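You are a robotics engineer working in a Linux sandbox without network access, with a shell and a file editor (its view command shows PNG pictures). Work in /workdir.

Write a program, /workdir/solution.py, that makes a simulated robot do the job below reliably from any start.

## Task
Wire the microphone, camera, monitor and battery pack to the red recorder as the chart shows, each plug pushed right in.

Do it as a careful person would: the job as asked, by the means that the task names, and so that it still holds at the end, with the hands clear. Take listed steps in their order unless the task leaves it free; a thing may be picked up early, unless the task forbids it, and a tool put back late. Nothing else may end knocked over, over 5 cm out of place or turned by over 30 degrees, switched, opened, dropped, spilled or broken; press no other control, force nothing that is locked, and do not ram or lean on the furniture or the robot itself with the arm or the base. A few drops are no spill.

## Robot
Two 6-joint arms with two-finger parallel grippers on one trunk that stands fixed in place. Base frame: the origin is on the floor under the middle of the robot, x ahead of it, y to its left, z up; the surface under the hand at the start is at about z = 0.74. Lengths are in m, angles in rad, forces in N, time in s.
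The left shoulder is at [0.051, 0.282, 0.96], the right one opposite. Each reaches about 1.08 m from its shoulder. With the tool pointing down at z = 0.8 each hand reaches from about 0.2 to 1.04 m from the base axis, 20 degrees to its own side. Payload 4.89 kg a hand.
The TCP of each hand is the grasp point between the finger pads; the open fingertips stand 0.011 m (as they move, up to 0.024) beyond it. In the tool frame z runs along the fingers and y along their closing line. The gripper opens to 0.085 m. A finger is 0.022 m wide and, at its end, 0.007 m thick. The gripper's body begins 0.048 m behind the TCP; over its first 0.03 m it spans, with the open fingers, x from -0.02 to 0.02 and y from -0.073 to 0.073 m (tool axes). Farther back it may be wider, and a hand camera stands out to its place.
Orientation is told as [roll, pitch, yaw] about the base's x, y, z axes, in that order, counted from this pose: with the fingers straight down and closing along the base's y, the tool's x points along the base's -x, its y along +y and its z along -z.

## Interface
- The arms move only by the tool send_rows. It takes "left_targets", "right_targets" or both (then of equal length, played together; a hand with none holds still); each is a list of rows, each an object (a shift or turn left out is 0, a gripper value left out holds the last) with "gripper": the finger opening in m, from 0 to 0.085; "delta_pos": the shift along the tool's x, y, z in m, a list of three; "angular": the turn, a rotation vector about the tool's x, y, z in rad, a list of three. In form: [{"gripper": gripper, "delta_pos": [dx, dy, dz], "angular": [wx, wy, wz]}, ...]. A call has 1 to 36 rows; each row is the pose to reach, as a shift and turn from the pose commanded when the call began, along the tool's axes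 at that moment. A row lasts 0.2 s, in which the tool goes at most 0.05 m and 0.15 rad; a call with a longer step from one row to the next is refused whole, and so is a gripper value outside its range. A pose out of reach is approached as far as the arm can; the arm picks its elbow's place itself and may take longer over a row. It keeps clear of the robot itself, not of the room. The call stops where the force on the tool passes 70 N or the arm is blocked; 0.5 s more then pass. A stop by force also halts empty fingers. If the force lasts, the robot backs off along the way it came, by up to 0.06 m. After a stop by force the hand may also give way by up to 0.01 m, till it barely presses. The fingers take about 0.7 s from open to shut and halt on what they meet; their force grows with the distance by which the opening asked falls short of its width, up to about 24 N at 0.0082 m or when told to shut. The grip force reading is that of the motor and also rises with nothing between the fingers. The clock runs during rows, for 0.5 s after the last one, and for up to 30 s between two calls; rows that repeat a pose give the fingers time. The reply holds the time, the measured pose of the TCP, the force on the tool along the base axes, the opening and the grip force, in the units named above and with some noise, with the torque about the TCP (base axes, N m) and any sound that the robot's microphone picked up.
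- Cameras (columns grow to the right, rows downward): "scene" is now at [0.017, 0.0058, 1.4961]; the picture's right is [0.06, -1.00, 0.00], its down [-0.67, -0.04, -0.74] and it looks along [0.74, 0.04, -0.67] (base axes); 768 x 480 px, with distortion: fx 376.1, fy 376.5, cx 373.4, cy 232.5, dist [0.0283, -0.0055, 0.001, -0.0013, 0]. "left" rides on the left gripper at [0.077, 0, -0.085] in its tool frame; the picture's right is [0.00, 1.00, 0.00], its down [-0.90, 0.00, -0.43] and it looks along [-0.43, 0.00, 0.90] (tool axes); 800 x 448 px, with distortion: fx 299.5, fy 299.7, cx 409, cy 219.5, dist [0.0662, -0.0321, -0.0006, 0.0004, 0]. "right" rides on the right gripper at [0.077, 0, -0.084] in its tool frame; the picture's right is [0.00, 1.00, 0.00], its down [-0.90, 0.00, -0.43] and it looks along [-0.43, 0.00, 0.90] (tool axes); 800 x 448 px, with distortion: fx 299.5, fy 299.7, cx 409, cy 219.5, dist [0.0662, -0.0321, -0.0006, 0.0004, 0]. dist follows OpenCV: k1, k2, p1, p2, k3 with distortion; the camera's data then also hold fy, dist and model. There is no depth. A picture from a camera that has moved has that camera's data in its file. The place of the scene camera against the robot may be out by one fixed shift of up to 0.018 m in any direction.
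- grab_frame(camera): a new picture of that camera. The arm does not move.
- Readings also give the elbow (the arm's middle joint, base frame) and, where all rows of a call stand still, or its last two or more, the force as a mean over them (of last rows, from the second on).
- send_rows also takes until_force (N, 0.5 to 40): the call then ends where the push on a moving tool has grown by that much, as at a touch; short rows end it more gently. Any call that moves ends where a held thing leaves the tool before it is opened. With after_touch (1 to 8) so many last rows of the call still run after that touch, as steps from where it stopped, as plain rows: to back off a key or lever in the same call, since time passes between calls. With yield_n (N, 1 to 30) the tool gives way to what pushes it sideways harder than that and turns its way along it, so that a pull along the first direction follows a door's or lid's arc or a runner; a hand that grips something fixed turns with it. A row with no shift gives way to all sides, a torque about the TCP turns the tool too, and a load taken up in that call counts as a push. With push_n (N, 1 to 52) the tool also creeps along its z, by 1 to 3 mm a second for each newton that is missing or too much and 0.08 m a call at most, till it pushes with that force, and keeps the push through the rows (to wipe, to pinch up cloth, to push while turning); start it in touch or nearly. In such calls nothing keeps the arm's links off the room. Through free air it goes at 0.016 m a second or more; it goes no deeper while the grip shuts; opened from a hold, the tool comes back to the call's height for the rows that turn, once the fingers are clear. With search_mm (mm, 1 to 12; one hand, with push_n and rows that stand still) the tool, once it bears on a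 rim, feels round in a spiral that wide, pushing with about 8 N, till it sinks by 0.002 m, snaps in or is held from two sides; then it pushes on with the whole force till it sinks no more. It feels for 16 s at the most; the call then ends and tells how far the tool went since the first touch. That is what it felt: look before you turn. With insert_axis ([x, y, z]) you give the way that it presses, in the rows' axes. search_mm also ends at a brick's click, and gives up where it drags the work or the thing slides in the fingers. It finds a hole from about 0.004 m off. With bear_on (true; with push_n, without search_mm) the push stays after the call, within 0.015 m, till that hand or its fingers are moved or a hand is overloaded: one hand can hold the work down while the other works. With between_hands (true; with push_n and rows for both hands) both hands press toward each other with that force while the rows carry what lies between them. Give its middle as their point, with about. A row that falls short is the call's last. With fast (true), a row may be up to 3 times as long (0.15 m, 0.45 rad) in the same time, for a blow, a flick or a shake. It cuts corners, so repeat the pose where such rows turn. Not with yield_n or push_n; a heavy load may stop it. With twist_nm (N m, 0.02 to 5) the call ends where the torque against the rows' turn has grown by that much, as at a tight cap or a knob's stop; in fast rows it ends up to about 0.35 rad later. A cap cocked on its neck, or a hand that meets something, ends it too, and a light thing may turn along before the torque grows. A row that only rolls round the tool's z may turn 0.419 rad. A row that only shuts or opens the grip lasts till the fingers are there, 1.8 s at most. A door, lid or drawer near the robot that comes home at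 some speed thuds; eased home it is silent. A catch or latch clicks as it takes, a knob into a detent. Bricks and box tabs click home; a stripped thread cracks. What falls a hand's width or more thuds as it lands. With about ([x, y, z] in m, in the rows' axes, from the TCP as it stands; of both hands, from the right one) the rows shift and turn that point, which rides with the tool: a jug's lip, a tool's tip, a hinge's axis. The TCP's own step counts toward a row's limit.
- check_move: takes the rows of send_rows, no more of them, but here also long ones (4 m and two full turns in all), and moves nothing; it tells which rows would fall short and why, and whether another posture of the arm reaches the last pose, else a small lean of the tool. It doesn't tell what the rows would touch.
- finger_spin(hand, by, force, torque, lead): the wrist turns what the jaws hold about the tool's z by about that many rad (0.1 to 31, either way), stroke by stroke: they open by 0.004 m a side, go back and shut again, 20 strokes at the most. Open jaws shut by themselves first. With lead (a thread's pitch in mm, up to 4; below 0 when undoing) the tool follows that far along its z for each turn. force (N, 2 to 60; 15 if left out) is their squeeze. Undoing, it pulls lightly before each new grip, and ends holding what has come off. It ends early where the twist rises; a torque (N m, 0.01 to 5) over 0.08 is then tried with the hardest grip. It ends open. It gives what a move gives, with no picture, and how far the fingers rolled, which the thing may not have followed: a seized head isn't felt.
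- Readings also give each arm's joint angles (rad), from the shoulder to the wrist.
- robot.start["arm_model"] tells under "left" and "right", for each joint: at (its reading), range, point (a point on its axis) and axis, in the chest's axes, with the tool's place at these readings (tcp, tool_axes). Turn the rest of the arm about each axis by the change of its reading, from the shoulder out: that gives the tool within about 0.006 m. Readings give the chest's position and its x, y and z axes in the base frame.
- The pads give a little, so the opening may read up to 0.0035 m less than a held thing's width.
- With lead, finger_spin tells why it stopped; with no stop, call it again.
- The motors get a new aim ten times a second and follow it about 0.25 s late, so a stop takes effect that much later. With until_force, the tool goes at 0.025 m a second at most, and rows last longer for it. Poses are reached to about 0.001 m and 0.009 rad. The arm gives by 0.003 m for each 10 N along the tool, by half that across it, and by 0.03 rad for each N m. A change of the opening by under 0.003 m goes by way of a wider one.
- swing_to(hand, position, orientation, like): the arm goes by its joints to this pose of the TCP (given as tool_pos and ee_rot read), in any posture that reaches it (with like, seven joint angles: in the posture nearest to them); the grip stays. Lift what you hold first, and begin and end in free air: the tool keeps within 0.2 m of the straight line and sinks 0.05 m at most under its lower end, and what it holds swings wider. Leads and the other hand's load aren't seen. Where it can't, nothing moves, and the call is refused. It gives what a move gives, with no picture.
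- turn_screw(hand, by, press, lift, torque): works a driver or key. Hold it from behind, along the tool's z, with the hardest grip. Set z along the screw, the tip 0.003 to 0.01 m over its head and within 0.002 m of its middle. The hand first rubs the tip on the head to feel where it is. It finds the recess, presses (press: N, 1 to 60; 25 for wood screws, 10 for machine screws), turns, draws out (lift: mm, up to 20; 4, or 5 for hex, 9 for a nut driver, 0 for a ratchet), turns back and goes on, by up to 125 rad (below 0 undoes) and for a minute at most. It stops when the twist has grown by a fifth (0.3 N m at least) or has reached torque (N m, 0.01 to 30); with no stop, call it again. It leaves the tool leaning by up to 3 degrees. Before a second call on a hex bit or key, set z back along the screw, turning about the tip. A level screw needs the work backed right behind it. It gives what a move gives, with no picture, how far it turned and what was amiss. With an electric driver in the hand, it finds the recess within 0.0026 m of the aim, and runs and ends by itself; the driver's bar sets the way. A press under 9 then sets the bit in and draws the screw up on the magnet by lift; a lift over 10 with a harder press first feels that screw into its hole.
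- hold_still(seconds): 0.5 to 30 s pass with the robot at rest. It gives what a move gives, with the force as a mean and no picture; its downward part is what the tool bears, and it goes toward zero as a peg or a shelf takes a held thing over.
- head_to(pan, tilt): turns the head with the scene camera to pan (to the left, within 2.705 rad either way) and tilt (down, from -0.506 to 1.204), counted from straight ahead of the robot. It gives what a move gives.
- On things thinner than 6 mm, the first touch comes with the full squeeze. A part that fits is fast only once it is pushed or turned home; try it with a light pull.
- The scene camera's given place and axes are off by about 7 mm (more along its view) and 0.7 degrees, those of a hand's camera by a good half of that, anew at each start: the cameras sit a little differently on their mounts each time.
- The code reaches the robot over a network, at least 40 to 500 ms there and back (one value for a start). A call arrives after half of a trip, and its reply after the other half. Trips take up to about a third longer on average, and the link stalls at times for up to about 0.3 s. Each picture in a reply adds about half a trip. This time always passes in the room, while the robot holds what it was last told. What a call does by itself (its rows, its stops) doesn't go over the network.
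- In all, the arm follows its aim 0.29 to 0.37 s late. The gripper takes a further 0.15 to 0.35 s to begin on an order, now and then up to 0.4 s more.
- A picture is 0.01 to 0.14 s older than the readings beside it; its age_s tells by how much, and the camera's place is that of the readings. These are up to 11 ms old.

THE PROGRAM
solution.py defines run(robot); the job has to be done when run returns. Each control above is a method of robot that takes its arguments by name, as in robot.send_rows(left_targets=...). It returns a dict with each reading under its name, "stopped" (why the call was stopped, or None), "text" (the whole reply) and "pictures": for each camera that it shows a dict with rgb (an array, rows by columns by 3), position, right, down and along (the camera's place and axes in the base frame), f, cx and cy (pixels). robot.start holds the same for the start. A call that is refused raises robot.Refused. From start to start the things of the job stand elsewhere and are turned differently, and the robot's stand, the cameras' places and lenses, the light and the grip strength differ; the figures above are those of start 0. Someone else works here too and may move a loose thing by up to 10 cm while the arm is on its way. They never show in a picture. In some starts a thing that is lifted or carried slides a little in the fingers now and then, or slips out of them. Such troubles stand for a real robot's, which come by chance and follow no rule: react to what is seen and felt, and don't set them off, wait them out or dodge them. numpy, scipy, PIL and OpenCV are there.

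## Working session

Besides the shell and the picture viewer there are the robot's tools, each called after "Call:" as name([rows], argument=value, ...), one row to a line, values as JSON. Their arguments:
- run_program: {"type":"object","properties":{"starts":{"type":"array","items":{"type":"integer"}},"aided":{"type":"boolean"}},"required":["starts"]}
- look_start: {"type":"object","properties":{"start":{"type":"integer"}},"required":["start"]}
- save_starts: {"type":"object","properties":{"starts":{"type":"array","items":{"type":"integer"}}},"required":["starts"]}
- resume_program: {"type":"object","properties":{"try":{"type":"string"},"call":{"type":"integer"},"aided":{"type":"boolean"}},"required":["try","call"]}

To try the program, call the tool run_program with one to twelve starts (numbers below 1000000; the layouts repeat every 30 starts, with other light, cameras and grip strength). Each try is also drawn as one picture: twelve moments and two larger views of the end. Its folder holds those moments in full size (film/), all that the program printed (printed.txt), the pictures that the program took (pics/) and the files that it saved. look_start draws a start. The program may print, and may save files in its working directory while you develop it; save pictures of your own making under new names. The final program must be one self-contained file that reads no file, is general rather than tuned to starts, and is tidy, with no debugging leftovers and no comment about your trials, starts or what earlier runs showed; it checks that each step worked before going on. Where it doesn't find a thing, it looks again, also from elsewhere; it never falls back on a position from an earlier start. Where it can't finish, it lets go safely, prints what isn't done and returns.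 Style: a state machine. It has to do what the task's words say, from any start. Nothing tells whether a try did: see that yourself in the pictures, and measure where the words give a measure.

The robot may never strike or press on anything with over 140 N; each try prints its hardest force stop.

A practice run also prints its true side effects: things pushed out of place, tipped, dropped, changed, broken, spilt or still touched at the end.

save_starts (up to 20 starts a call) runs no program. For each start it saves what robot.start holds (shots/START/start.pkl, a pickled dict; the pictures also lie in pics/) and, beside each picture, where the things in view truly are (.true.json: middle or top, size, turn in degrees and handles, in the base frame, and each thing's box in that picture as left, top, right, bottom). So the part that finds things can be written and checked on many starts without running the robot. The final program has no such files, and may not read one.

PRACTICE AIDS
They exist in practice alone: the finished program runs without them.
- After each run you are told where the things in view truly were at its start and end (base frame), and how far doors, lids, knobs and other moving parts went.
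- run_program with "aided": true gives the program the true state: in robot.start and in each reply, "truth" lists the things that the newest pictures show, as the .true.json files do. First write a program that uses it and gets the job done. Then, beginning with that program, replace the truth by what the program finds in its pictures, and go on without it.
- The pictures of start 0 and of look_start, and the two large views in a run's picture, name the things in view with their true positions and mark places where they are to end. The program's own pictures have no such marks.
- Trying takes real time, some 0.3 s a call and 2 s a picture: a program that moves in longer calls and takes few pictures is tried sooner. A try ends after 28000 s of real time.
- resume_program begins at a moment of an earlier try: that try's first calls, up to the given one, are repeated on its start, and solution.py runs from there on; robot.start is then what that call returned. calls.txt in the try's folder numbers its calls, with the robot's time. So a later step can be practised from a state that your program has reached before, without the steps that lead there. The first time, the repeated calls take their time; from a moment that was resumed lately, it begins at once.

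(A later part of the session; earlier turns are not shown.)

```bash
cd /workdir; ls; wc -l src/*; cat dev/mk.sh; cat dev/dbg.py
```

```text
data
dev
pics
runs
shots
solution.py
src
src_025
src_027
src_028
src_029
start0
view
   175 src/a_head.py
   115 src/b_arm.py
   151 src/c_route.py
   181 src/d_view.py
   116 src/e1_devices.py
    60 src/e2_room.py
   263 src/e3_leads.py
   102 src/f_robot.py
   120 src/g1_plan.py
   277 src/g2_scene.py
   262 src/g3_snags.py
   565 src/h_job.py
  2387 total
#!/bin/bash
cd /workdir; cat src/[a-y]*_*.py dev/dbg.py $@ > solution.py; python3 -c "import solution"

# ======== development only
import pickle,time,os,sys
np.set_printoptions(precision=3,suppress=True,linewidth=200)
_T0=time.time(); _N=[0]; _J=[None]; _CAP=800; _STOP='snags'; _ALL=[s for p in WIRING.values() for s in p]; RELIEF=0.01
class _Abort(BaseException): pass
def _mm(v): return np.round(1000*np.asarray(v),1)
def _save(name,obj):
    _N[0]+=1; pickle.dump(obj,open(f'{_N[0]:03d}_{name}.pkl','wb'))
def _plain(o):
    if isinstance(o,Pose): return ('P',np.array(o.p),np.array(o.R))
    if isinstance(o,Socket): return ('S',_ALL.index(o))
    if isinstance(o,dict): return {_plain(k):_plain(v) for k,v in o.items()}
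    if isinstance(o,(list,set)): return [_plain(v) for v in o]
    if isinstance(o,(Room,Scene,Mount,Move,Grasp,Snag)): return ('O',type(o).__name__,_plain(o.__dict__))
    return o
def _unplain(o):
    if isinstance(o,tuple) and o and isinstance(o[0],str):
        if o[0]=='P': return Pose(o[1],o[2])
        if o[0]=='S': return _ALL[o[1]]
        if o[0]=='O':
            x=object.__new__(globals()[o[1]]); x.__dict__.update(_unplain(o[2]))
            if o[1]=='Scene' and isinstance(x.plugged,list): x.plugged={s:0.0 for s in x.plugged}; x.doubted=[]
            return x
    if isinstance(o,dict): return {_unplain(k):_unplain(v) for k,v in o.items()}
    if isinstance(o,list): return [_unplain(v) for v in o]
    return o
class _Robot:
    def __init__(s,r): s.r=r; s.start=r.start; s.Refused=r.Refused; s.calls=0; s.pics=[]; s.heard=[]
    def send_rows(s,**k):
        if time.time()-_T0>_CAP: print('TIME CAP'); raise _Abort
        _c0=_J[0].arms.reading.get('clock',0); s.calls+=1; o=s.r.send_rows(**k)
        h='left' if 'left_targets' in k else 'right'; st=(o['stopped'] or '').replace('; the commanded pose is now the measured one','')[:95]
        if o.get('heard'): s.heard.append(o['heard'])
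        _F.write(f"{s.calls} t{o.get('clock',0):.0f} {h[0]} n{len(k[h+'_targets'])} {' '.join(f'{a[:5]}={b}' for a,b in k.items() if 'targ' not in a and 'axis' not in a)} p{_mm(o[h+'_tool_pos'])} F{np.array(o[h+'_ft_force']).round(1)} o{np.linalg.norm(o[OTHER[h]+'_ft_force']):.0f} T{np.linalg.norm(o[h+'_ft_torque']):.2f} w{o[h+'_gripper_width']:.4f} {(o.get('heard') or '').upper()} {st} {[v for a,v in o.items() if 'went' in a] or ''} {o['text'][:300].replace(chr(10),' | ') if 'push_n' in k and 'search_mm' not in k and o.get('clock',0)-_c0<2.2 else ''}\n"); _F.flush()
        return o
    def grab_frame(s,camera):
        s.calls+=1; o=s.r.grab_frame(camera=camera); p=dict(o['pictures'][camera]); p['rgb']=cv2.imencode('.jpg',np.asarray(p['rgb'],np.uint8),[1,98,cv2.IMWRITE_JPEG_SAMPLING_FACTOR,cv2.IMWRITE_JPEG_SAMPLING_FACTOR_444])[1]
        if o.get('heard'): _log('HEARD AT PICTURE',o['heard'])
        s.pics.append((camera,p,{k:v for k,v in _J[0].arms.reading.items() if k not in('pictures','text','truth','arm_model')},o.get('truth'))); return o
def _log(*a): _F.write(' '.join(str(x) for x in a)+'\n'); _F.flush()
def _truth(r,name):
    T={tuple(t['centre']) for p in r.pics for t in (p[3] or []) if t['name']==name}; return np.array(list(T)).reshape(-1,3)
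def _wrap(name):
    f=getattr(Job,name)
    def g(self):
        if name=='choose' and time.time()-_T0>_CAP: print('TIME CAP'); raise _Abort
        if name=='take' and _STOP=='snags' and self.move.socket: raise _Abort
        r=self.arms.robot; r.pics=[]; t=time.time(); c=time.process_time(); before=_plain(dict(mounts=self.mounts,scene=self.scene,move=self.move,snag=self.snag,history=self.history,calls=r.calls,reading={k:v for k,v in self.arms.reading.items() if k not in('pictures','text','truth','arm_model')}))
        _log(f'== {name} (call {r.calls})')
        try: return f(self)
        except Trouble as e: _log('TROUBLE',e); print(f'[{_N[0]+1}]',end=' '); raise
        finally:
            _save(name,dict(before=before,after=_plain(dict(mounts=self.mounts,scene=self.scene,move=self.move,snag=self.snag)),pics=r.pics)) if r.pics or name in('choose','let_go','recover') else None
            m=self.move; sc=self.scene
            if name in('choose','take_caught') and m: _log('   plan',m.hand,m.colour,m.socket or ('shift',_mm(m.spot.p-m.plug.p) if m.spot else '',m.spot.R[:,2].round(1) if m.spot else ''),f'cost {m.grasp.cost:.1f}/{m.cost:.1f} pitch {np.degrees(np.arccos(m.grasp.held.R[2,2])):.0f} roll {np.degrees(m.grasp.roll):.0f} plug',_mm(m.plug.p),m.plug.R[:,2].round(2),'w',m.grasp.width)
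            if name in('look','survey') and sc and sc.loose:
                for col in LEADS:
                    T=_truth(r,col+' plug')
                    _log('  ',col,len(sc.cables[col]),'in',2-len(sc.open_sockets(col)),[(_mm(p.p).round().tolist(),round(float(np.degrees(np.arcsin(p.R[2,2])))),round(float(np.degrees(np.arcsin(p.R[2,1])))),_mm(min(T-p.p,key=np.linalg.norm)).round().tolist() if len(T) else '') for p in sc.loose[col]])
                if self.snags: _log('   snags',[(s.colour,s.thing,s.entries and _mm([*s.entries.values(),*s.free.values()])) for s in self.snags.values()])
                if sc.doubted: _log('   DOUBTED',len(sc.doubted))
            if name=='aim' and m and m.socket:
                P=self.arms.pose(m.hand)@m.grasp.held; T=_truth(r,m.colour+' plug'); k=LEADS[m.colour]
                _log('   inhand err',_mm(min(P.local(T),key=np.linalg.norm)-[0,0,(k.tip-RELIEF)/2]) if len(T) else '','mouth moved',_mm(sc.room.mouth(m.socket).p-_unplain(before['scene']).room.mouth(m.socket).p))
            _log(f'   {name} took {time.time()-t:.0f}s cpu {time.process_time()-c:.0f}s file {_N[0]}')
    g.__name__=name; setattr(Job,name,g)
for _n in ('survey','look','choose','take','aim','insert','press_again','lay_down','let_go','recover','finish','lead_round','take_caught','hold_chart','draw_out','clasp_device','lift_off'):
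    if hasattr(Job,_n): _wrap(_n)
_ph=plan_hold
def plan_hold(hand,chart,obs):
    P=_ph(hand,chart,obs); _log('   hold',hand,'across',_mm(-SIDE[hand]*chart.local(P.points([(0,0,FINGERTIP)])[0])[0]),'z',P.R[:,2].round(2)); return P
_hp=Haul.plan
def _plan(self,move):
    c,path=_hp(self,move)
    if sys._getframe(1).f_code.co_name=='drag': _log('   haul',round(c,1),[round(float(st[1][np.argmin(distance(st[0].p,q.p)+angle_between(st[0].R,q.R))]),1) for st,q in zip(self.stages,path)],'turns',[round(np.degrees(angle_between(a.R,b.R))) for a,b in zip([move.grasp.tool]+path,path)])
    return c,path
Haul.plan=_plan
_fd=find_device
def find_device(views,name,*a):
    o=_fd(views,name,*a)
    if len(views)==1 or o[1]<0.3: _log('   device',name,len(views),round(o[1],2))
    return o
def run(robot):
    global _F
    _F=open('log.txt','w'); r=_Robot(robot); j=_J[0]=Job(r)
    try: j.run()
    except _Abort: pass
    finally: print('plugged',len(j.scene.plugged) if j.scene else None,'setbacks',j.setbacks,'calls',r.calls,[h for h in r.heard if h!='snap'],f'real {time.time()-_T0:.0f}s cpu {time.process_time():.0f}s')
```

```bash
cd /workdir; cat src/h_job.py
```

```text
# ------------------------------------------------------------ the state machine

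# Poses for taking pictures, given as PARK is.
SURVEY = [(0.68, 0.28, 1.02, 0, 0, 0), (0.78, 0.20, 1.0, 0, 0, 75), (0.80, 0.14, 1.0, -25, 0, 0),
          (0.87, 0.24, 1.0, 0, -25, -35), (0.82, 0.32, 1.0, 0, 0, -80), (0.66, 0.32, 1.0, 0, 22, -20)]
# These are counted from the chart's foot.
LOOKS = [(-0.18, 0.22, 1.01, -20, 5, 20), (-0.06, 0.30, 1.01, -5, -30, -85),
         (-0.30, 0.17, 1.02, -10, -25, -5)]
MORE_LOOKS = [(-0.04, 0.17, 1.0, -25, -30, -80), (-0.17, 0.36, 1.0, 0, -10, -50),
              (-0.27, 0.15, 1.02, -5, -15, -15)]
SETBACKS = 40      # troubles and shifts of plugs, in all
TROUBLES = 12      # in a row
SNAG_TRIES = 5
TUG, DRAG, HOLD, SQUEEZE = 3, 7, 8, 14   # in N
PULLS = (12, 15, 18, 22, 26, 26)
LIFT = 0.016


def expect(stopped):
    if stopped:
        raise Trouble(f"a move was stopped: {stopped}")


class Job:
    """Each state is a method that does one step, checks it and returns the next state."""

    def __init__(self, robot):
        self.arms, self.rng = Arms(robot), np.random.default_rng(0)
        self.mounts = self.scene = self.move = self.snag = None
        self.snags = {}       # by colour and the thing that holds the lead
        self.untidy = []      # colours of freed leads, once for each plug that may lie astray
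        self.begun = False    # with handling things
        self.held = {}        # by hand, the move whose plug is in its fingers
        self.history = []     # the moves that put no plug into its socket
        self.setbacks = 0
        self.troubles = 0     # since the last move that went well

    def run(self):
        state = self.survey
        while state and self.setbacks < SETBACKS + 4 and self.troubles < TROUBLES:
            try:
                state = state()
            except Trouble as trouble:
                print(f"{state.__name__}: {trouble}")
                self.setbacks += 1
                self.troubles += 1
                state = self.recover
        missing = self.scene.open_sockets() if self.scene else SOCKETS
        print("Not done: " + ", ".join(map(str, missing)) if missing else "All four leads are wired.")

    # ---- looking

    def arm(self, hand):
        return arm_at(hand, self.arms.pose(hand), hand_balls(self.arms.opening(hand)))

    def view(self, hand):
        pose = self.arms.pose(hand)
        view = View(hand, self.arms.picture(hand), pose, self.arms.opening(hand),
                    np.vstack([arm_at(hand, pose, np.zeros((0, 4))), self.arm(OTHER[hand])]))
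        return view.calibrate(self.mounts[hand]) if self.mounts else view

    def tour(self, stations, origin=(0, 0, 0)):
        """Take both hands through poses high over the table, with a picture at each."""
        views = []
        for hand in HANDS:
            self.shut(hand)
        for values in stations:
            aside = self.rng.uniform((-0.04, -0.02, 0), (0, 0.02, 0.02)) * (self.troubles > 1)
            paths = {hand: straight_path(self.arms.pose(hand), station(hand, values, origin + aside))
                     for hand in HANDS}
            expect(self.arms.follow(paths, settle=1))
            views += [self.view(hand) for hand in HANDS]
        return views

    def read_leads(self, views):
        scene, sights = self.scene, [Sight(view, self.scene.room) for view in views]
        scene.update(sights, self.arms.pops)
        self.arms.pops = 0
        if not self.begun or self.snags:
            self.note_snags([*device_snags(scene), *chart_snags(scene, sights)])

    def note_snags(self, found):
        """Leads are caught from the outset or not at all; one in the chart stays so until it has run free."""
        found = {(snag.colour, snag.thing): snag for snag in found}
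        if not self.begun:
            self.snags = found
        for key, snag in list(self.snags.items()):
            if key in found:
                self.snags[key] = replace(found[key], tries=snag.tries)
            elif snag.thing != "chart":
                del self.snags[key]
            elif len(self.scene.loose[snag.colour]) == 2:
                snag.ends = ends_of(self.scene.loose[snag.colour])

    # ---- moving

    def obstacles(self, hand, colour=None, plug=None):
        return self.scene.obstacles(self.arm(OTHER[hand]), colour, plug)

    def travel(self, hand, goal, tool, obstacles, opening=None, tether=None):
        """Go by a clear route; among the cables go by feel, and turn back if one catches."""
        arms = self.arms
        path = find_route(hand, arms.pose(hand), goal, tool, obstacles, self.rng, tether)
        if path is None:
            raise Trouble(f"no clear way for the {hand} hand")
        near = obstacles.cable_clearance(*arm_balls(hand, path, tool)[:2]) < 0.015
        near |= path.p[:, 2] < (0.98 if tether or self.scene.plugged else 0)
        wary = maximum_filter1d(near, 13)
        limit = min(TUG + 1 + 0.5 * self.troubles, 5.5) if tether else TUG + self.troubles
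        cuts = np.unique(np.r_[0, np.flatnonzero(np.diff(wary)), len(wary) - 1])
        for first, last in zip(cuts, cuts[1:]):
            feel = {"until_force": limit} if wary[last] else {}
            stopped = arms.follow({hand: path[first:last + 1]}, opening, settle=1, **feel)
            if stopped:
                reached = first + np.argmin(distance(path.p[first:last + 1], arms.pose(hand).p))
                arms.follow({hand: path[max(reached, 1)::-1]}, until_force=limit + 2 * arms.force(hand))
                expect(stopped)

    def travel_empty(self, hand, goal):
        if distance(self.arms.pose(hand).p, goal.p) > 0.01:
            self.travel(hand, goal, hand_balls(self.arms.opening(hand)), self.obstacles(hand))

    def carry(self, move, goal):
        kind, other_end = LEADS[move.colour], self.scene.other_end(move.colour, move.plug)
        slack = max(kind.length - 0.08, *(distance(end.p + FINGERTIP * end.R[:, 2], other_end)
                                          for end in (goal, self.arms.pose(move.hand))))
        self.travel(move.hand, goal, carrying(move.grasp, kind),
                    self.obstacles(move.hand, move.colour), tether=(other_end, slack))
        self.check_hold(move)

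    def shut(self, hand):
        """Close an empty hand; if it meets a cable, open it wide and lift it off."""
        if self.arms.opening(hand) > 0.002 and self.arms.grip(hand, 0.0) > 0.003:
            self.arms.grip(hand, 0.085)
            self.arms.shift(hand, 0.05 * UP, until_force=TUG)
            if self.arms.grip(hand, 0.0) > 0.003:
                self.arms.grip(hand, 0.05)
                raise Trouble(f"the {hand} hand is not empty")

    def back_off(self, hand):
        """Draw an empty hand back along its fingers as far as there is room; by feel, once clear of a plug."""
        pose = self.arms.pose(hand)
        poses = pose.shifted(-np.outer(np.arange(0, 0.061, 0.01), pose.R[:, 2]))
        centres, radii, room = arm_balls(hand, poses, body_balls(self.arms.opening(hand)))
        gap = self.obstacles(hand).clearance(centres, radii)
        free = np.cumprod((room >= min(room[0], 0.003)) & (gap >= min(gap[0], 0.005) - 0.001))
        self.arms.line(hand, poses[min(free.sum() - 1, 3)], pace=0.4)
        if free.sum() > 4:
            self.arms.line(hand, poses[free.sum() - 1], until_force=TUG + 1 + self.troubles)

    def withdraw(self, hand):
        """Take an empty hand up to where it begins to look."""
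        if self.arms.pose(hand).p[2] < 0.99:
            self.back_off(hand)
        self.travel_empty(hand, station(hand, LOOKS[0], level(self.scene.room.chart.p)))

    # ---- handling a plug

    def check_hold(self, move):
        if self.arms.opening(move.hand) < min(move.grasp.width, THICK) - 0.004:
            raise Trouble(f"the {move.colour} plug is not in the fingers")

    def reach_for(self, move):
        """Bring the open fingers before the plug, and see that it still lies there."""
        hand, grasp = move.hand, move.grasp
        self.travel(hand, grasp.tool.shifted(-STAND_OFF * grasp.tool.R[:, 2]), hand_balls(grasp.opening),
                    self.obstacles(hand, move.colour, move.plug))
        self.arms.grip(hand, grasp.opening)
        plug = confirm_plug(Sight(self.view(hand), self.scene.room), move.colour, move.plug)
        seen_twice = any(move.likeness(earlier) for earlier in self.history[-1:])
        if plug is None and not seen_twice and move.socket not in self.scene.plugged:
            raise Trouble(f"the {move.colour} plug is not where it was seen")
        if plug and grasp.width > CABLE:
            grasp.tool, move.plug = plug @ move.plug.inverse() @ grasp.tool, plug

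    def close_on(self, move):
        """Put the fingers round the plug and close them."""
        arms, hand, grasp = self.arms, move.hand, move.grasp
        along = grasp.tool.R[:, 2]
        expect(arms.line_exactly(hand, grasp.tool.shifted(-0.02 * along)))
        arms.line(hand, grasp.tool, until_force=5, settle=1)
        if distance(arms.pose(hand).p, grasp.tool.p) > 0.004:
            raise Trouble("the fingers met something on their way to the plug")
        shallow = abs(grasp.roll) > 0.2 or grasp.width == CABLE
        if shallow:
            arms.grip(hand, grasp.width + 0.005)
            arms.shift(hand, -0.006 * UP, until_force=3)
        self.held[hand] = move
        for _ in range(2):
            excess = arms.grip(hand, 0.0) - grasp.width
            on_edge = 0.003 < excess < 0.0065 and not LEADS[move.colour].flat
            if not on_edge and (excess < 0.0007 or not shallow):
                break
            arms.grip(hand, arms.opening(hand) + 0.0035)
            arms.shift(hand, 0.005 * (grasp.tool.R[:, 1] if on_edge else along), until_force=5)
        else:
            arms.grip(hand, 0.0)
        self.check_hold(move)
        if arms.opening(hand) > LEADS[move.colour].width + 0.005:
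            raise Trouble(f"the fingers hold more than the {move.colour} plug")
        grasp.held = Pose((arms.pose(hand).inverse() @ move.plug).p * [1, 0, 1], grasp.held.R)

    def learn_seat(self, move):
        """Tell from the opening how a flat plug sits in the fingers."""
        grasp, width = move.grasp, self.arms.opening(move.hand)
        flat = LEADS[move.colour].width
        if abs(width - grasp.width) > 0.005:
            grasp.held = Pose(grasp.held.p, grasp.held.R @ turn(UP, np.pi / 2))
            grasp.width = flat + THICK - grasp.width
            cost, move.spin = plan_insertion(move.hand, grasp, move.socket, self.scene.room,
                                             self.obstacles(move.hand, move.colour),
                                             self.scene.other_end(move.colour, move.plug))
            if cost > 30:
                raise Trouble(f"the {move.colour} plug sits the wrong way in the fingers")
        elif grasp.width == flat:
            askew = np.clip((width - flat) / 0.0063, 0, abs(grasp.roll)) * np.sign(grasp.roll)
            grasp.held = Pose(grasp.held.p, grasp.held.R @ turn(UP, -askew))

    def tool_for_socket(self, height):
        move = self.move
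        return (self.scene.room.seated(move.socket, move.spin) @ move.grasp.held.inverse()).shifted(height * UP)

    def push_in(self, search):
        move = self.move
        for push in (16, 20):
            if self.arms.feel_down(move.hand, push, search):
                self.scene.plugged[move.socket] = move.spin
                return True
            self.check_hold(move)
        return False

    def sticks(self, height):
        """Lift a plug that did not go home; tells whether it is stuck part of the way in."""
        arms, hand, pops = self.arms, self.move.hand, self.arms.pops
        arms.shift(hand, 0.003 * UP)
        stuck = arms.shift(hand, max(height - arms.pose(hand).p[2], 0.002) * UP, until_force=TUG)
        arms.pops = pops
        return stuck

    def shift_grip(self):
        """Let a plug that sticks askew in its socket right itself, and take it anew."""
        arms, hand = self.arms, self.move.hand
        arms.grip(hand, arms.opening(hand) + 0.007)
        arms.line(hand, self.tool_for_socket(0.004), until_force=TUG + 1)
        arms.grip(hand, 0.0)
        self.check_hold(self.move)

    def put_down(self, move, goal):
        self.carry(move, goal.shifted(0.02 * UP))
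        self.arms.line(move.hand, goal, until_force=4)

    def release(self, hand):
        move = self.held.pop(hand)
        self.arms.grip(hand, max(self.arms.opening(hand), move.grasp.width) + 0.01)
        self.scene.guess_lead(move)

    # ---- handling a caught lead

    def plan_haul(self, hand, way, other_arm):
        """The grasp on a caught lead's plug that serves best for taking it along a way."""
        scene, snag, chart = self.scene, self.snag, self.scene.room.chart
        colour, plug = snag.colour, snag.ends[hand]
        haul = Haul(hand, chart, snag.way_to_foot(hand, chart) + way, scene.obstacles(other_arm, colour))
        grasps = scene.grasps(hand, colour, plug, self.arm(OTHER[hand]), 90, FOR_SHIFTING)
        moves = [Move(hand, colour, plug, grasps[k], grasps.cost[k])
                 for k in np.argsort(grasps.cost)[:150:2]]
        for move in moves:
            move.cost += 0.4 * haul.plan(move)[0] + 3 * sum(map(move.likeness, self.history))
        if least_cost(moves) > HOPELESS:
            raise Trouble(f"the caught {colour} lead is out of reach")
        move = cheapest(moves)
        _, move.spot = spot_before_chart(move, chart, self.obstacles(hand, colour), 0.265)
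        return move

    def chart_hold(self, pulling_arm):
        """Where the free hand can hold the chart and leave the other hand room for peeling."""
        hand, chart = self.snag.hand, self.scene.room.chart
        places, up = way_points(chart, hand, self.snag.peeling())[0], (-0.2, 0.4 * SIDE[hand], 1)
        balls = [np.insert(places + rise * np.array(up), 3, radius, axis=1)
                 for rise, radius in ((0, 0.01), (0.13, 0.03))]
        return plan_hold(OTHER[hand], chart, self.scene.obstacles(np.vstack([pulling_arm, *balls])))

    def work_loose(self, move, direction):
        """Draw on a lead that sticks, slowly and no harder than it takes, until it has given way."""
        arms, hand, gains = self.arms, move.hand, []
        for pull in PULLS:
            while True:
                start = arms.pose(hand).p
                stopped = arms.pull(hand, pull, direction)
                self.check_hold(move)
                expect(stopped)
                gains.append((arms.pose(hand).p - start) @ direction)
                if sum(gains) > 0.025:
                    return
                if gains[-1] < 0.005:
                    break
        raise Trouble(f"the {move.colour} lead is stuck fast")

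    def drag(self, move, lead_in, way, enough=lambda place: False):
        """Take a held plug along a way by feel; tells whether it ran free at a place that is far enough."""
        arms, hand, chart = self.arms, move.hand, self.scene.room.chart
        haul = Haul(hand, chart, lead_in + way, self.obstacles(hand, move.colour))
        poses, places = haul.plan(move)[1], haul.places
        step, first_pull, hold = 0, len(way_points(chart, hand, lead_in)[0]), arms.pose(OTHER[hand])
        while step < len(poses):
            sticks = arms.line(hand, poses[step], until_force=DRAG) or arms.force(hand) > DRAG
            self.check_hold(move)
            if sticks and step >= first_pull:
                arms.line(OTHER[hand], hold)   # a stop lets both hands give way
                self.work_loose(move, unit(places[min(step + 1, len(poses) - 1)] - places[step - 1]))
                step = max(step, np.argmin(distance(places, (arms.pose(hand) @ move.grasp.held).p)))
            elif arms.force(hand) < 2.5 and enough(places[step]):
                return True
            self.snag.advance(hand, -chart.local(places[step])[1] - self.snag.free[hand])
            step += 1
        return False

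    def move_both(self, step, opening=None):
        """Take both hands slowly from their poses to what a function makes of each."""
        poses = {hand: self.arms.pose(hand) for hand in HANDS}
        paths = {hand: straight_path(pose, step(hand, pose)) for hand, pose in poses.items()}
        return self.arms.follow(paths, opening, pace=0.15)

    # ---- the states

    def survey(self):
        """Calibrate the cameras and find the devices, the chart and the leads."""
        self.mounts = self.scene = None
        views = self.tour(SURVEY)
        self.mounts, features = find_mounts(views)
        views = [view.calibrate(self.mounts[view.hand]) for view in views]
        devices = {name: locate(views, name, on_table(0.83, -0.03, -np.pi / 2), (0.55, 0.2))
                   for name in FACE}
        self.scene = Scene(Room(find_chart(views, features, devices["recorder"]), devices))
        self.read_leads(views)
        return self.choose if self.scene.all_seen() else self.look

    def look(self):
        """Find the devices, the cables and the loose plugs as they are now."""
        room, views = self.scene.room, []
        for stations in (LOOKS, MORE_LOOKS):
            views += self.tour(stations, level(room.chart.p))
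            for name, pose in room.devices.items():
                room.devices[name] = locate(views, name, pose, (0.13, 0.13))
            self.read_leads(views)
            if self.scene.all_seen():
                break
        return self.choose

    def choose(self):
        """Pick the next plug, the hand for it and the way to hold it."""
        scene = self.scene
        self.move = self.snag = None
        if self.setbacks >= SETBACKS:
            return self.finish
        while scene.doubted and not self.move:
            socket = scene.doubted.pop()
            self.move = scene.plan_press(socket, self.history) if socket in scene.plugged else None
        if self.move:
            return self.press_again
        if not scene.open_sockets():
            return self.finish
        self.begun = True
        self.snags = {key: snag for key, snag in self.snags.items() if snag.tries < SNAG_TRIES}
        if self.snags:
            self.snag = next(iter(self.snags.values()))
            self.snag.tries += 1
            return self.take_caught if self.snag.thing == "chart" else self.clasp_device
        while self.untidy and not self.move:
            self.move = plan_straightening(scene, self.untidy.pop())
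        self.move = self.move or scene.plan(self.history)
        return self.take

    def take(self):
        """Take the plug and lift it."""
        move = self.move
        self.travel_empty(OTHER[move.hand], station(OTHER[move.hand], PARK))
        self.reach_for(move)
        self.close_on(move)
        expect(self.arms.shift(move.hand, 0.03 * UP, pace=0.4))
        self.check_hold(move)
        if not move.socket:
            return self.lay_down
        if LEADS[move.colour].flat:
            self.learn_seat(move)
        return self.aim

    def aim(self):
        """Carry the plug over its socket, and see from close by where the socket is."""
        move, room = self.move, self.scene.room
        name = move.socket.device
        self.carry(move, self.tool_for_socket(HOVER))
        pose, fit = find_device([self.view(move.hand)], name, room.devices[name], (0.13, 0.13))
        if fit > SURE_FIT[name]:
            before, room.devices[name] = room.mouth(move.socket), pose
            if distance(room.mouth(move.socket).p, before.p) > 0.015:
                raise Trouble(f"the {name} has moved")
        return self.insert

    def insert(self):
        """Feel the plug into its socket and push until it snaps home."""
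        arms, move = self.arms, self.move
        above = self.tool_for_socket(LEADS[move.colour].tip + 0.008)
        touches = arms.line(move.hand, above, until_force=TUG + 2 + self.troubles)
        if distance(arms.pose(move.hand).p, above.p) > 0.025:
            expect(touches)
        for search in (4, 6):
            if not touches:
                expect(arms.line_exactly(move.hand, above, pace=0.6))
            if self.push_in(search):
                return self.let_go
            touches = self.sticks(above.p[2] + 0.005)
            if touches:
                self.shift_grip()
                if self.push_in(2):
                    return self.let_go
        raise Trouble(f"the {move.socket} did not go in")

    def press_again(self):
        """Take hold of a plug that may have come loose in its socket, and push it home."""
        move = self.move
        self.travel_empty(OTHER[move.hand], station(OTHER[move.hand], PARK))
        self.reach_for(move)
        self.close_on(move)
        if self.arms.feel_down(move.hand, 16, 2):
            self.scene.doubted = []
        return self.let_go

    def lay_down(self):
        """Put the held plug on the table at the spot that was chosen for it."""
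        move = self.move
        self.put_down(move, laying(move.grasp, move.plug, move.spot))
        self.history.append(move)
        self.setbacks += 1
        return self.let_go

    def let_go(self):
        """Open the fingers and draw the hand back and up."""
        hand, self.move, self.troubles = self.move.hand, None, 0
        self.release(hand)
        self.withdraw(hand)
        return self.survey if self.snag else self.look

    def take_caught(self):
        """Take the plug by which a lead is to be peeled out of the chart's fold."""
        hand, other = self.snag.hand, OTHER[self.snag.hand]
        self.travel_empty(other, station(other, PARK))
        holding_arm = arm_at(other, self.chart_hold(parked_arm(hand)), hand_balls(0))
        self.move = move = self.plan_haul(hand, self.snag.peeling(), holding_arm)
        self.reach_for(move)
        self.close_on(move)
        move.grasp.tool = self.arms.pose(hand).shifted(0.001 * UP)
        self.arms.line(hand, move.grasp.tool)
        return self.lead_round if self.snag.both_ends else self.hold_chart

    def lead_round(self):
        """While one hand stands against the chart's end, the other works the far end out along its foot."""
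        arms, snag, chart = self.arms, self.snag, self.scene.room.chart
        hand = OTHER[snag.hand]
        far = self.plan_haul(hand, ALONG_FOOT, self.arm(snag.hand))
        self.reach_for(far)
        self.close_on(far)
        slack = max(abs(chart.local(self.move.plug.p)[0]) - CHART_WIDTH / 2 - 0.022, 0)
        arms.shift(snag.hand, SIDE[snag.hand] * slack * chart.R[:, 0], until_force=3)
        self.drag(far, snag.way_to_foot(hand, chart), ALONG_FOOT)
        snag.advance(hand, snag.entries[hand] - LED_ROUND)
        self.drag(replace(far, grasp=replace(far.grasp, tool=arms.pose(hand))), AND_BACK, [])
        self.release(hand)
        self.back_off(hand)
        return self.hold_chart

    def hold_chart(self):
        """Press the free hand's shut fingers on the chart, so that it cannot follow the lead."""
        arms, hand, room = self.arms, OTHER[self.snag.hand], self.scene.room
        hold, panel = self.chart_hold(self.arm(self.snag.hand)), chart_panel(room.chart)
        back = room.chart.R[:, 1]
        self.travel_empty(hand, hold.shifted(-0.04 * hold.R[:, 2]))
        self.shut(hand)
        arms.line(hand, hold.shifted(0.01 * panel.R[:, 2]), until_force=6)
        if not arms.line(hand, hold.shifted(0.025 * back), until_force=HOLD, pace=0.05) and arms.force(hand) < 2:
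            raise Trouble("the chart was not felt")
        depth = -panel.local(arms.pose(hand).points([(0, 0, FINGERTIP)])[0])[2]
        room.chart = room.chart.shifted(np.clip(depth / np.cos(CHART_LEAN) + 0.004, 0, 0.02) * back)
        for _ in range(3):
            if arms.force(hand) < HOLD:
                arms.shift(hand, -0.002 * panel.R[:, 2])
        return self.draw_out

    def draw_out(self):
        """Peel the lead out of the chart, which the other hand holds."""
        snag, move, chart = self.snag, self.move, self.scene.room.chart
        other, length = OTHER[move.hand], snag.length
        far_entry = chart.points([(-SIDE[other] * snag.far_entry, 0, 0)])[0]
        if not self.drag(move, snag.way_to_foot(move.hand, chart), snag.peeling(),
                         lambda place: distance(place, far_entry) > length + 0.05):
            raise Trouble(f"the {move.colour} lead is still caught")
        del self.snags[move.colour, "chart"]
        self.untidy += [move.colour] * 2
        self.scene.cables[move.colour] = np.zeros((0, 3))
        self.back_off(other)
        self.travel_empty(other, station(other, PARK))
        return self.lay_down

    def clasp_device(self):
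        """Squeeze the device that stands on a lead between the fingertips of both hands."""
        arms, name = self.arms, self.snag.thing
        place = self.scene.room.devices[name]
        inward = {hand: SIDE[hand] * place.R[:, 0] for hand in HANDS}
        for hand in HANDS:
            tool = place @ plan_clasp(hand, self.scene, name, (place, clear_place(self.scene, self.snag)),
                                      self.arm(OTHER[hand]))
            beside = tool.shifted(-0.004 * inward[hand])
            self.travel(hand, beside.shifted(-0.04 * tool.R[:, 2]), hand_balls(CLASP), self.obstacles(hand), CLASP)
            expect(arms.line(hand, beside, until_force=6))
        for _ in range(14):
            expect(self.move_both(lambda hand, pose: pose.shifted(0.0012 * inward[hand])))
            if min(arms.force(hand) for hand in HANDS) > SQUEEZE:
                return self.lift_off
        raise Trouble(f"the {name} was not felt")

    def lift_off(self):
        """Lift the clasped device off the lead and set it down clear of it."""
        devices, name = self.scene.room.devices, self.snag.thing
        goal = clear_place(self.scene, self.snag)
        expect(self.move_both(lambda hand, pose: pose.shifted(LIFT * UP)))
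        expect(self.move_both(lambda hand, pose: goal @ devices[name].inverse() @ pose))
        devices[name] = goal
        expect(self.move_both(lambda hand, pose: pose.shifted(-LIFT * UP)))
        self.move_both(lambda hand, pose: pose.shifted(-0.008 * SIDE[hand] * goal.R[:, 0]), CLASP + 0.006)
        for hand in HANDS:
            self.withdraw(hand)
        return self.survey

    def recover(self):
        """After trouble: put back what is held, get clear and look anew."""
        arms = self.arms
        if not self.scene:
            return self.survey
        if self.move:
            if self.move.socket in self.scene.plugged and not any(map(self.move.likeness, self.history[-2:])):
                self.scene.doubted.insert(0, self.move.socket)
            self.history.append(self.move)
        self.move = None
        for hand, move in reversed(list(self.held.items())):
            if arms.opening(hand) < 0.002:
                self.scene.plugged.pop(move.socket, None)
            elif distance(arms.pose(hand).p, move.grasp.tool.p) > 0.005:
                try:
                    self.put_down(move, laying(move.grasp, move.plug, move.spot) if self.snag else move.grasp.tool)
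                except Trouble:
                    arms.shift(hand, (TABLE - arms.pose(hand).p[2]) * UP, until_force=4)
            self.release(hand)
        for hand in sorted(HANDS, key=lambda hand: -arms.pose(hand).p[2]):
            self.withdraw(hand)
        return self.survey if self.snag else self.look

    def finish(self):
        """Take both hands clear; a plug that pops meanwhile is seen to."""
        for hand in HANDS:
            self.travel_empty(hand, station(hand, PARK))
        return self.look if self.arms.pops and self.setbacks < SETBACKS else None


def run(robot):
    Job(robot).run()
```

```bash
cd /workdir; sed -i "s/_CAP=800; _STOP='snags'/_CAP=3300; _STOP=None/" dev/dbg.py; dev/mk.sh; grep -n "_CAP=" solution.py; rm -rf src_034; cp -r src src_034; df -h /workdir | tail -1
```

```text
2392:_T0=time.time(); _N=[0]; _J=[None]; _CAP=3300; _STOP=None; _ALL=[s for p in WIRING.values() for s in p]; RELIEF=0.01
/dev/vda        252G  6.2G   75G   8% /
```

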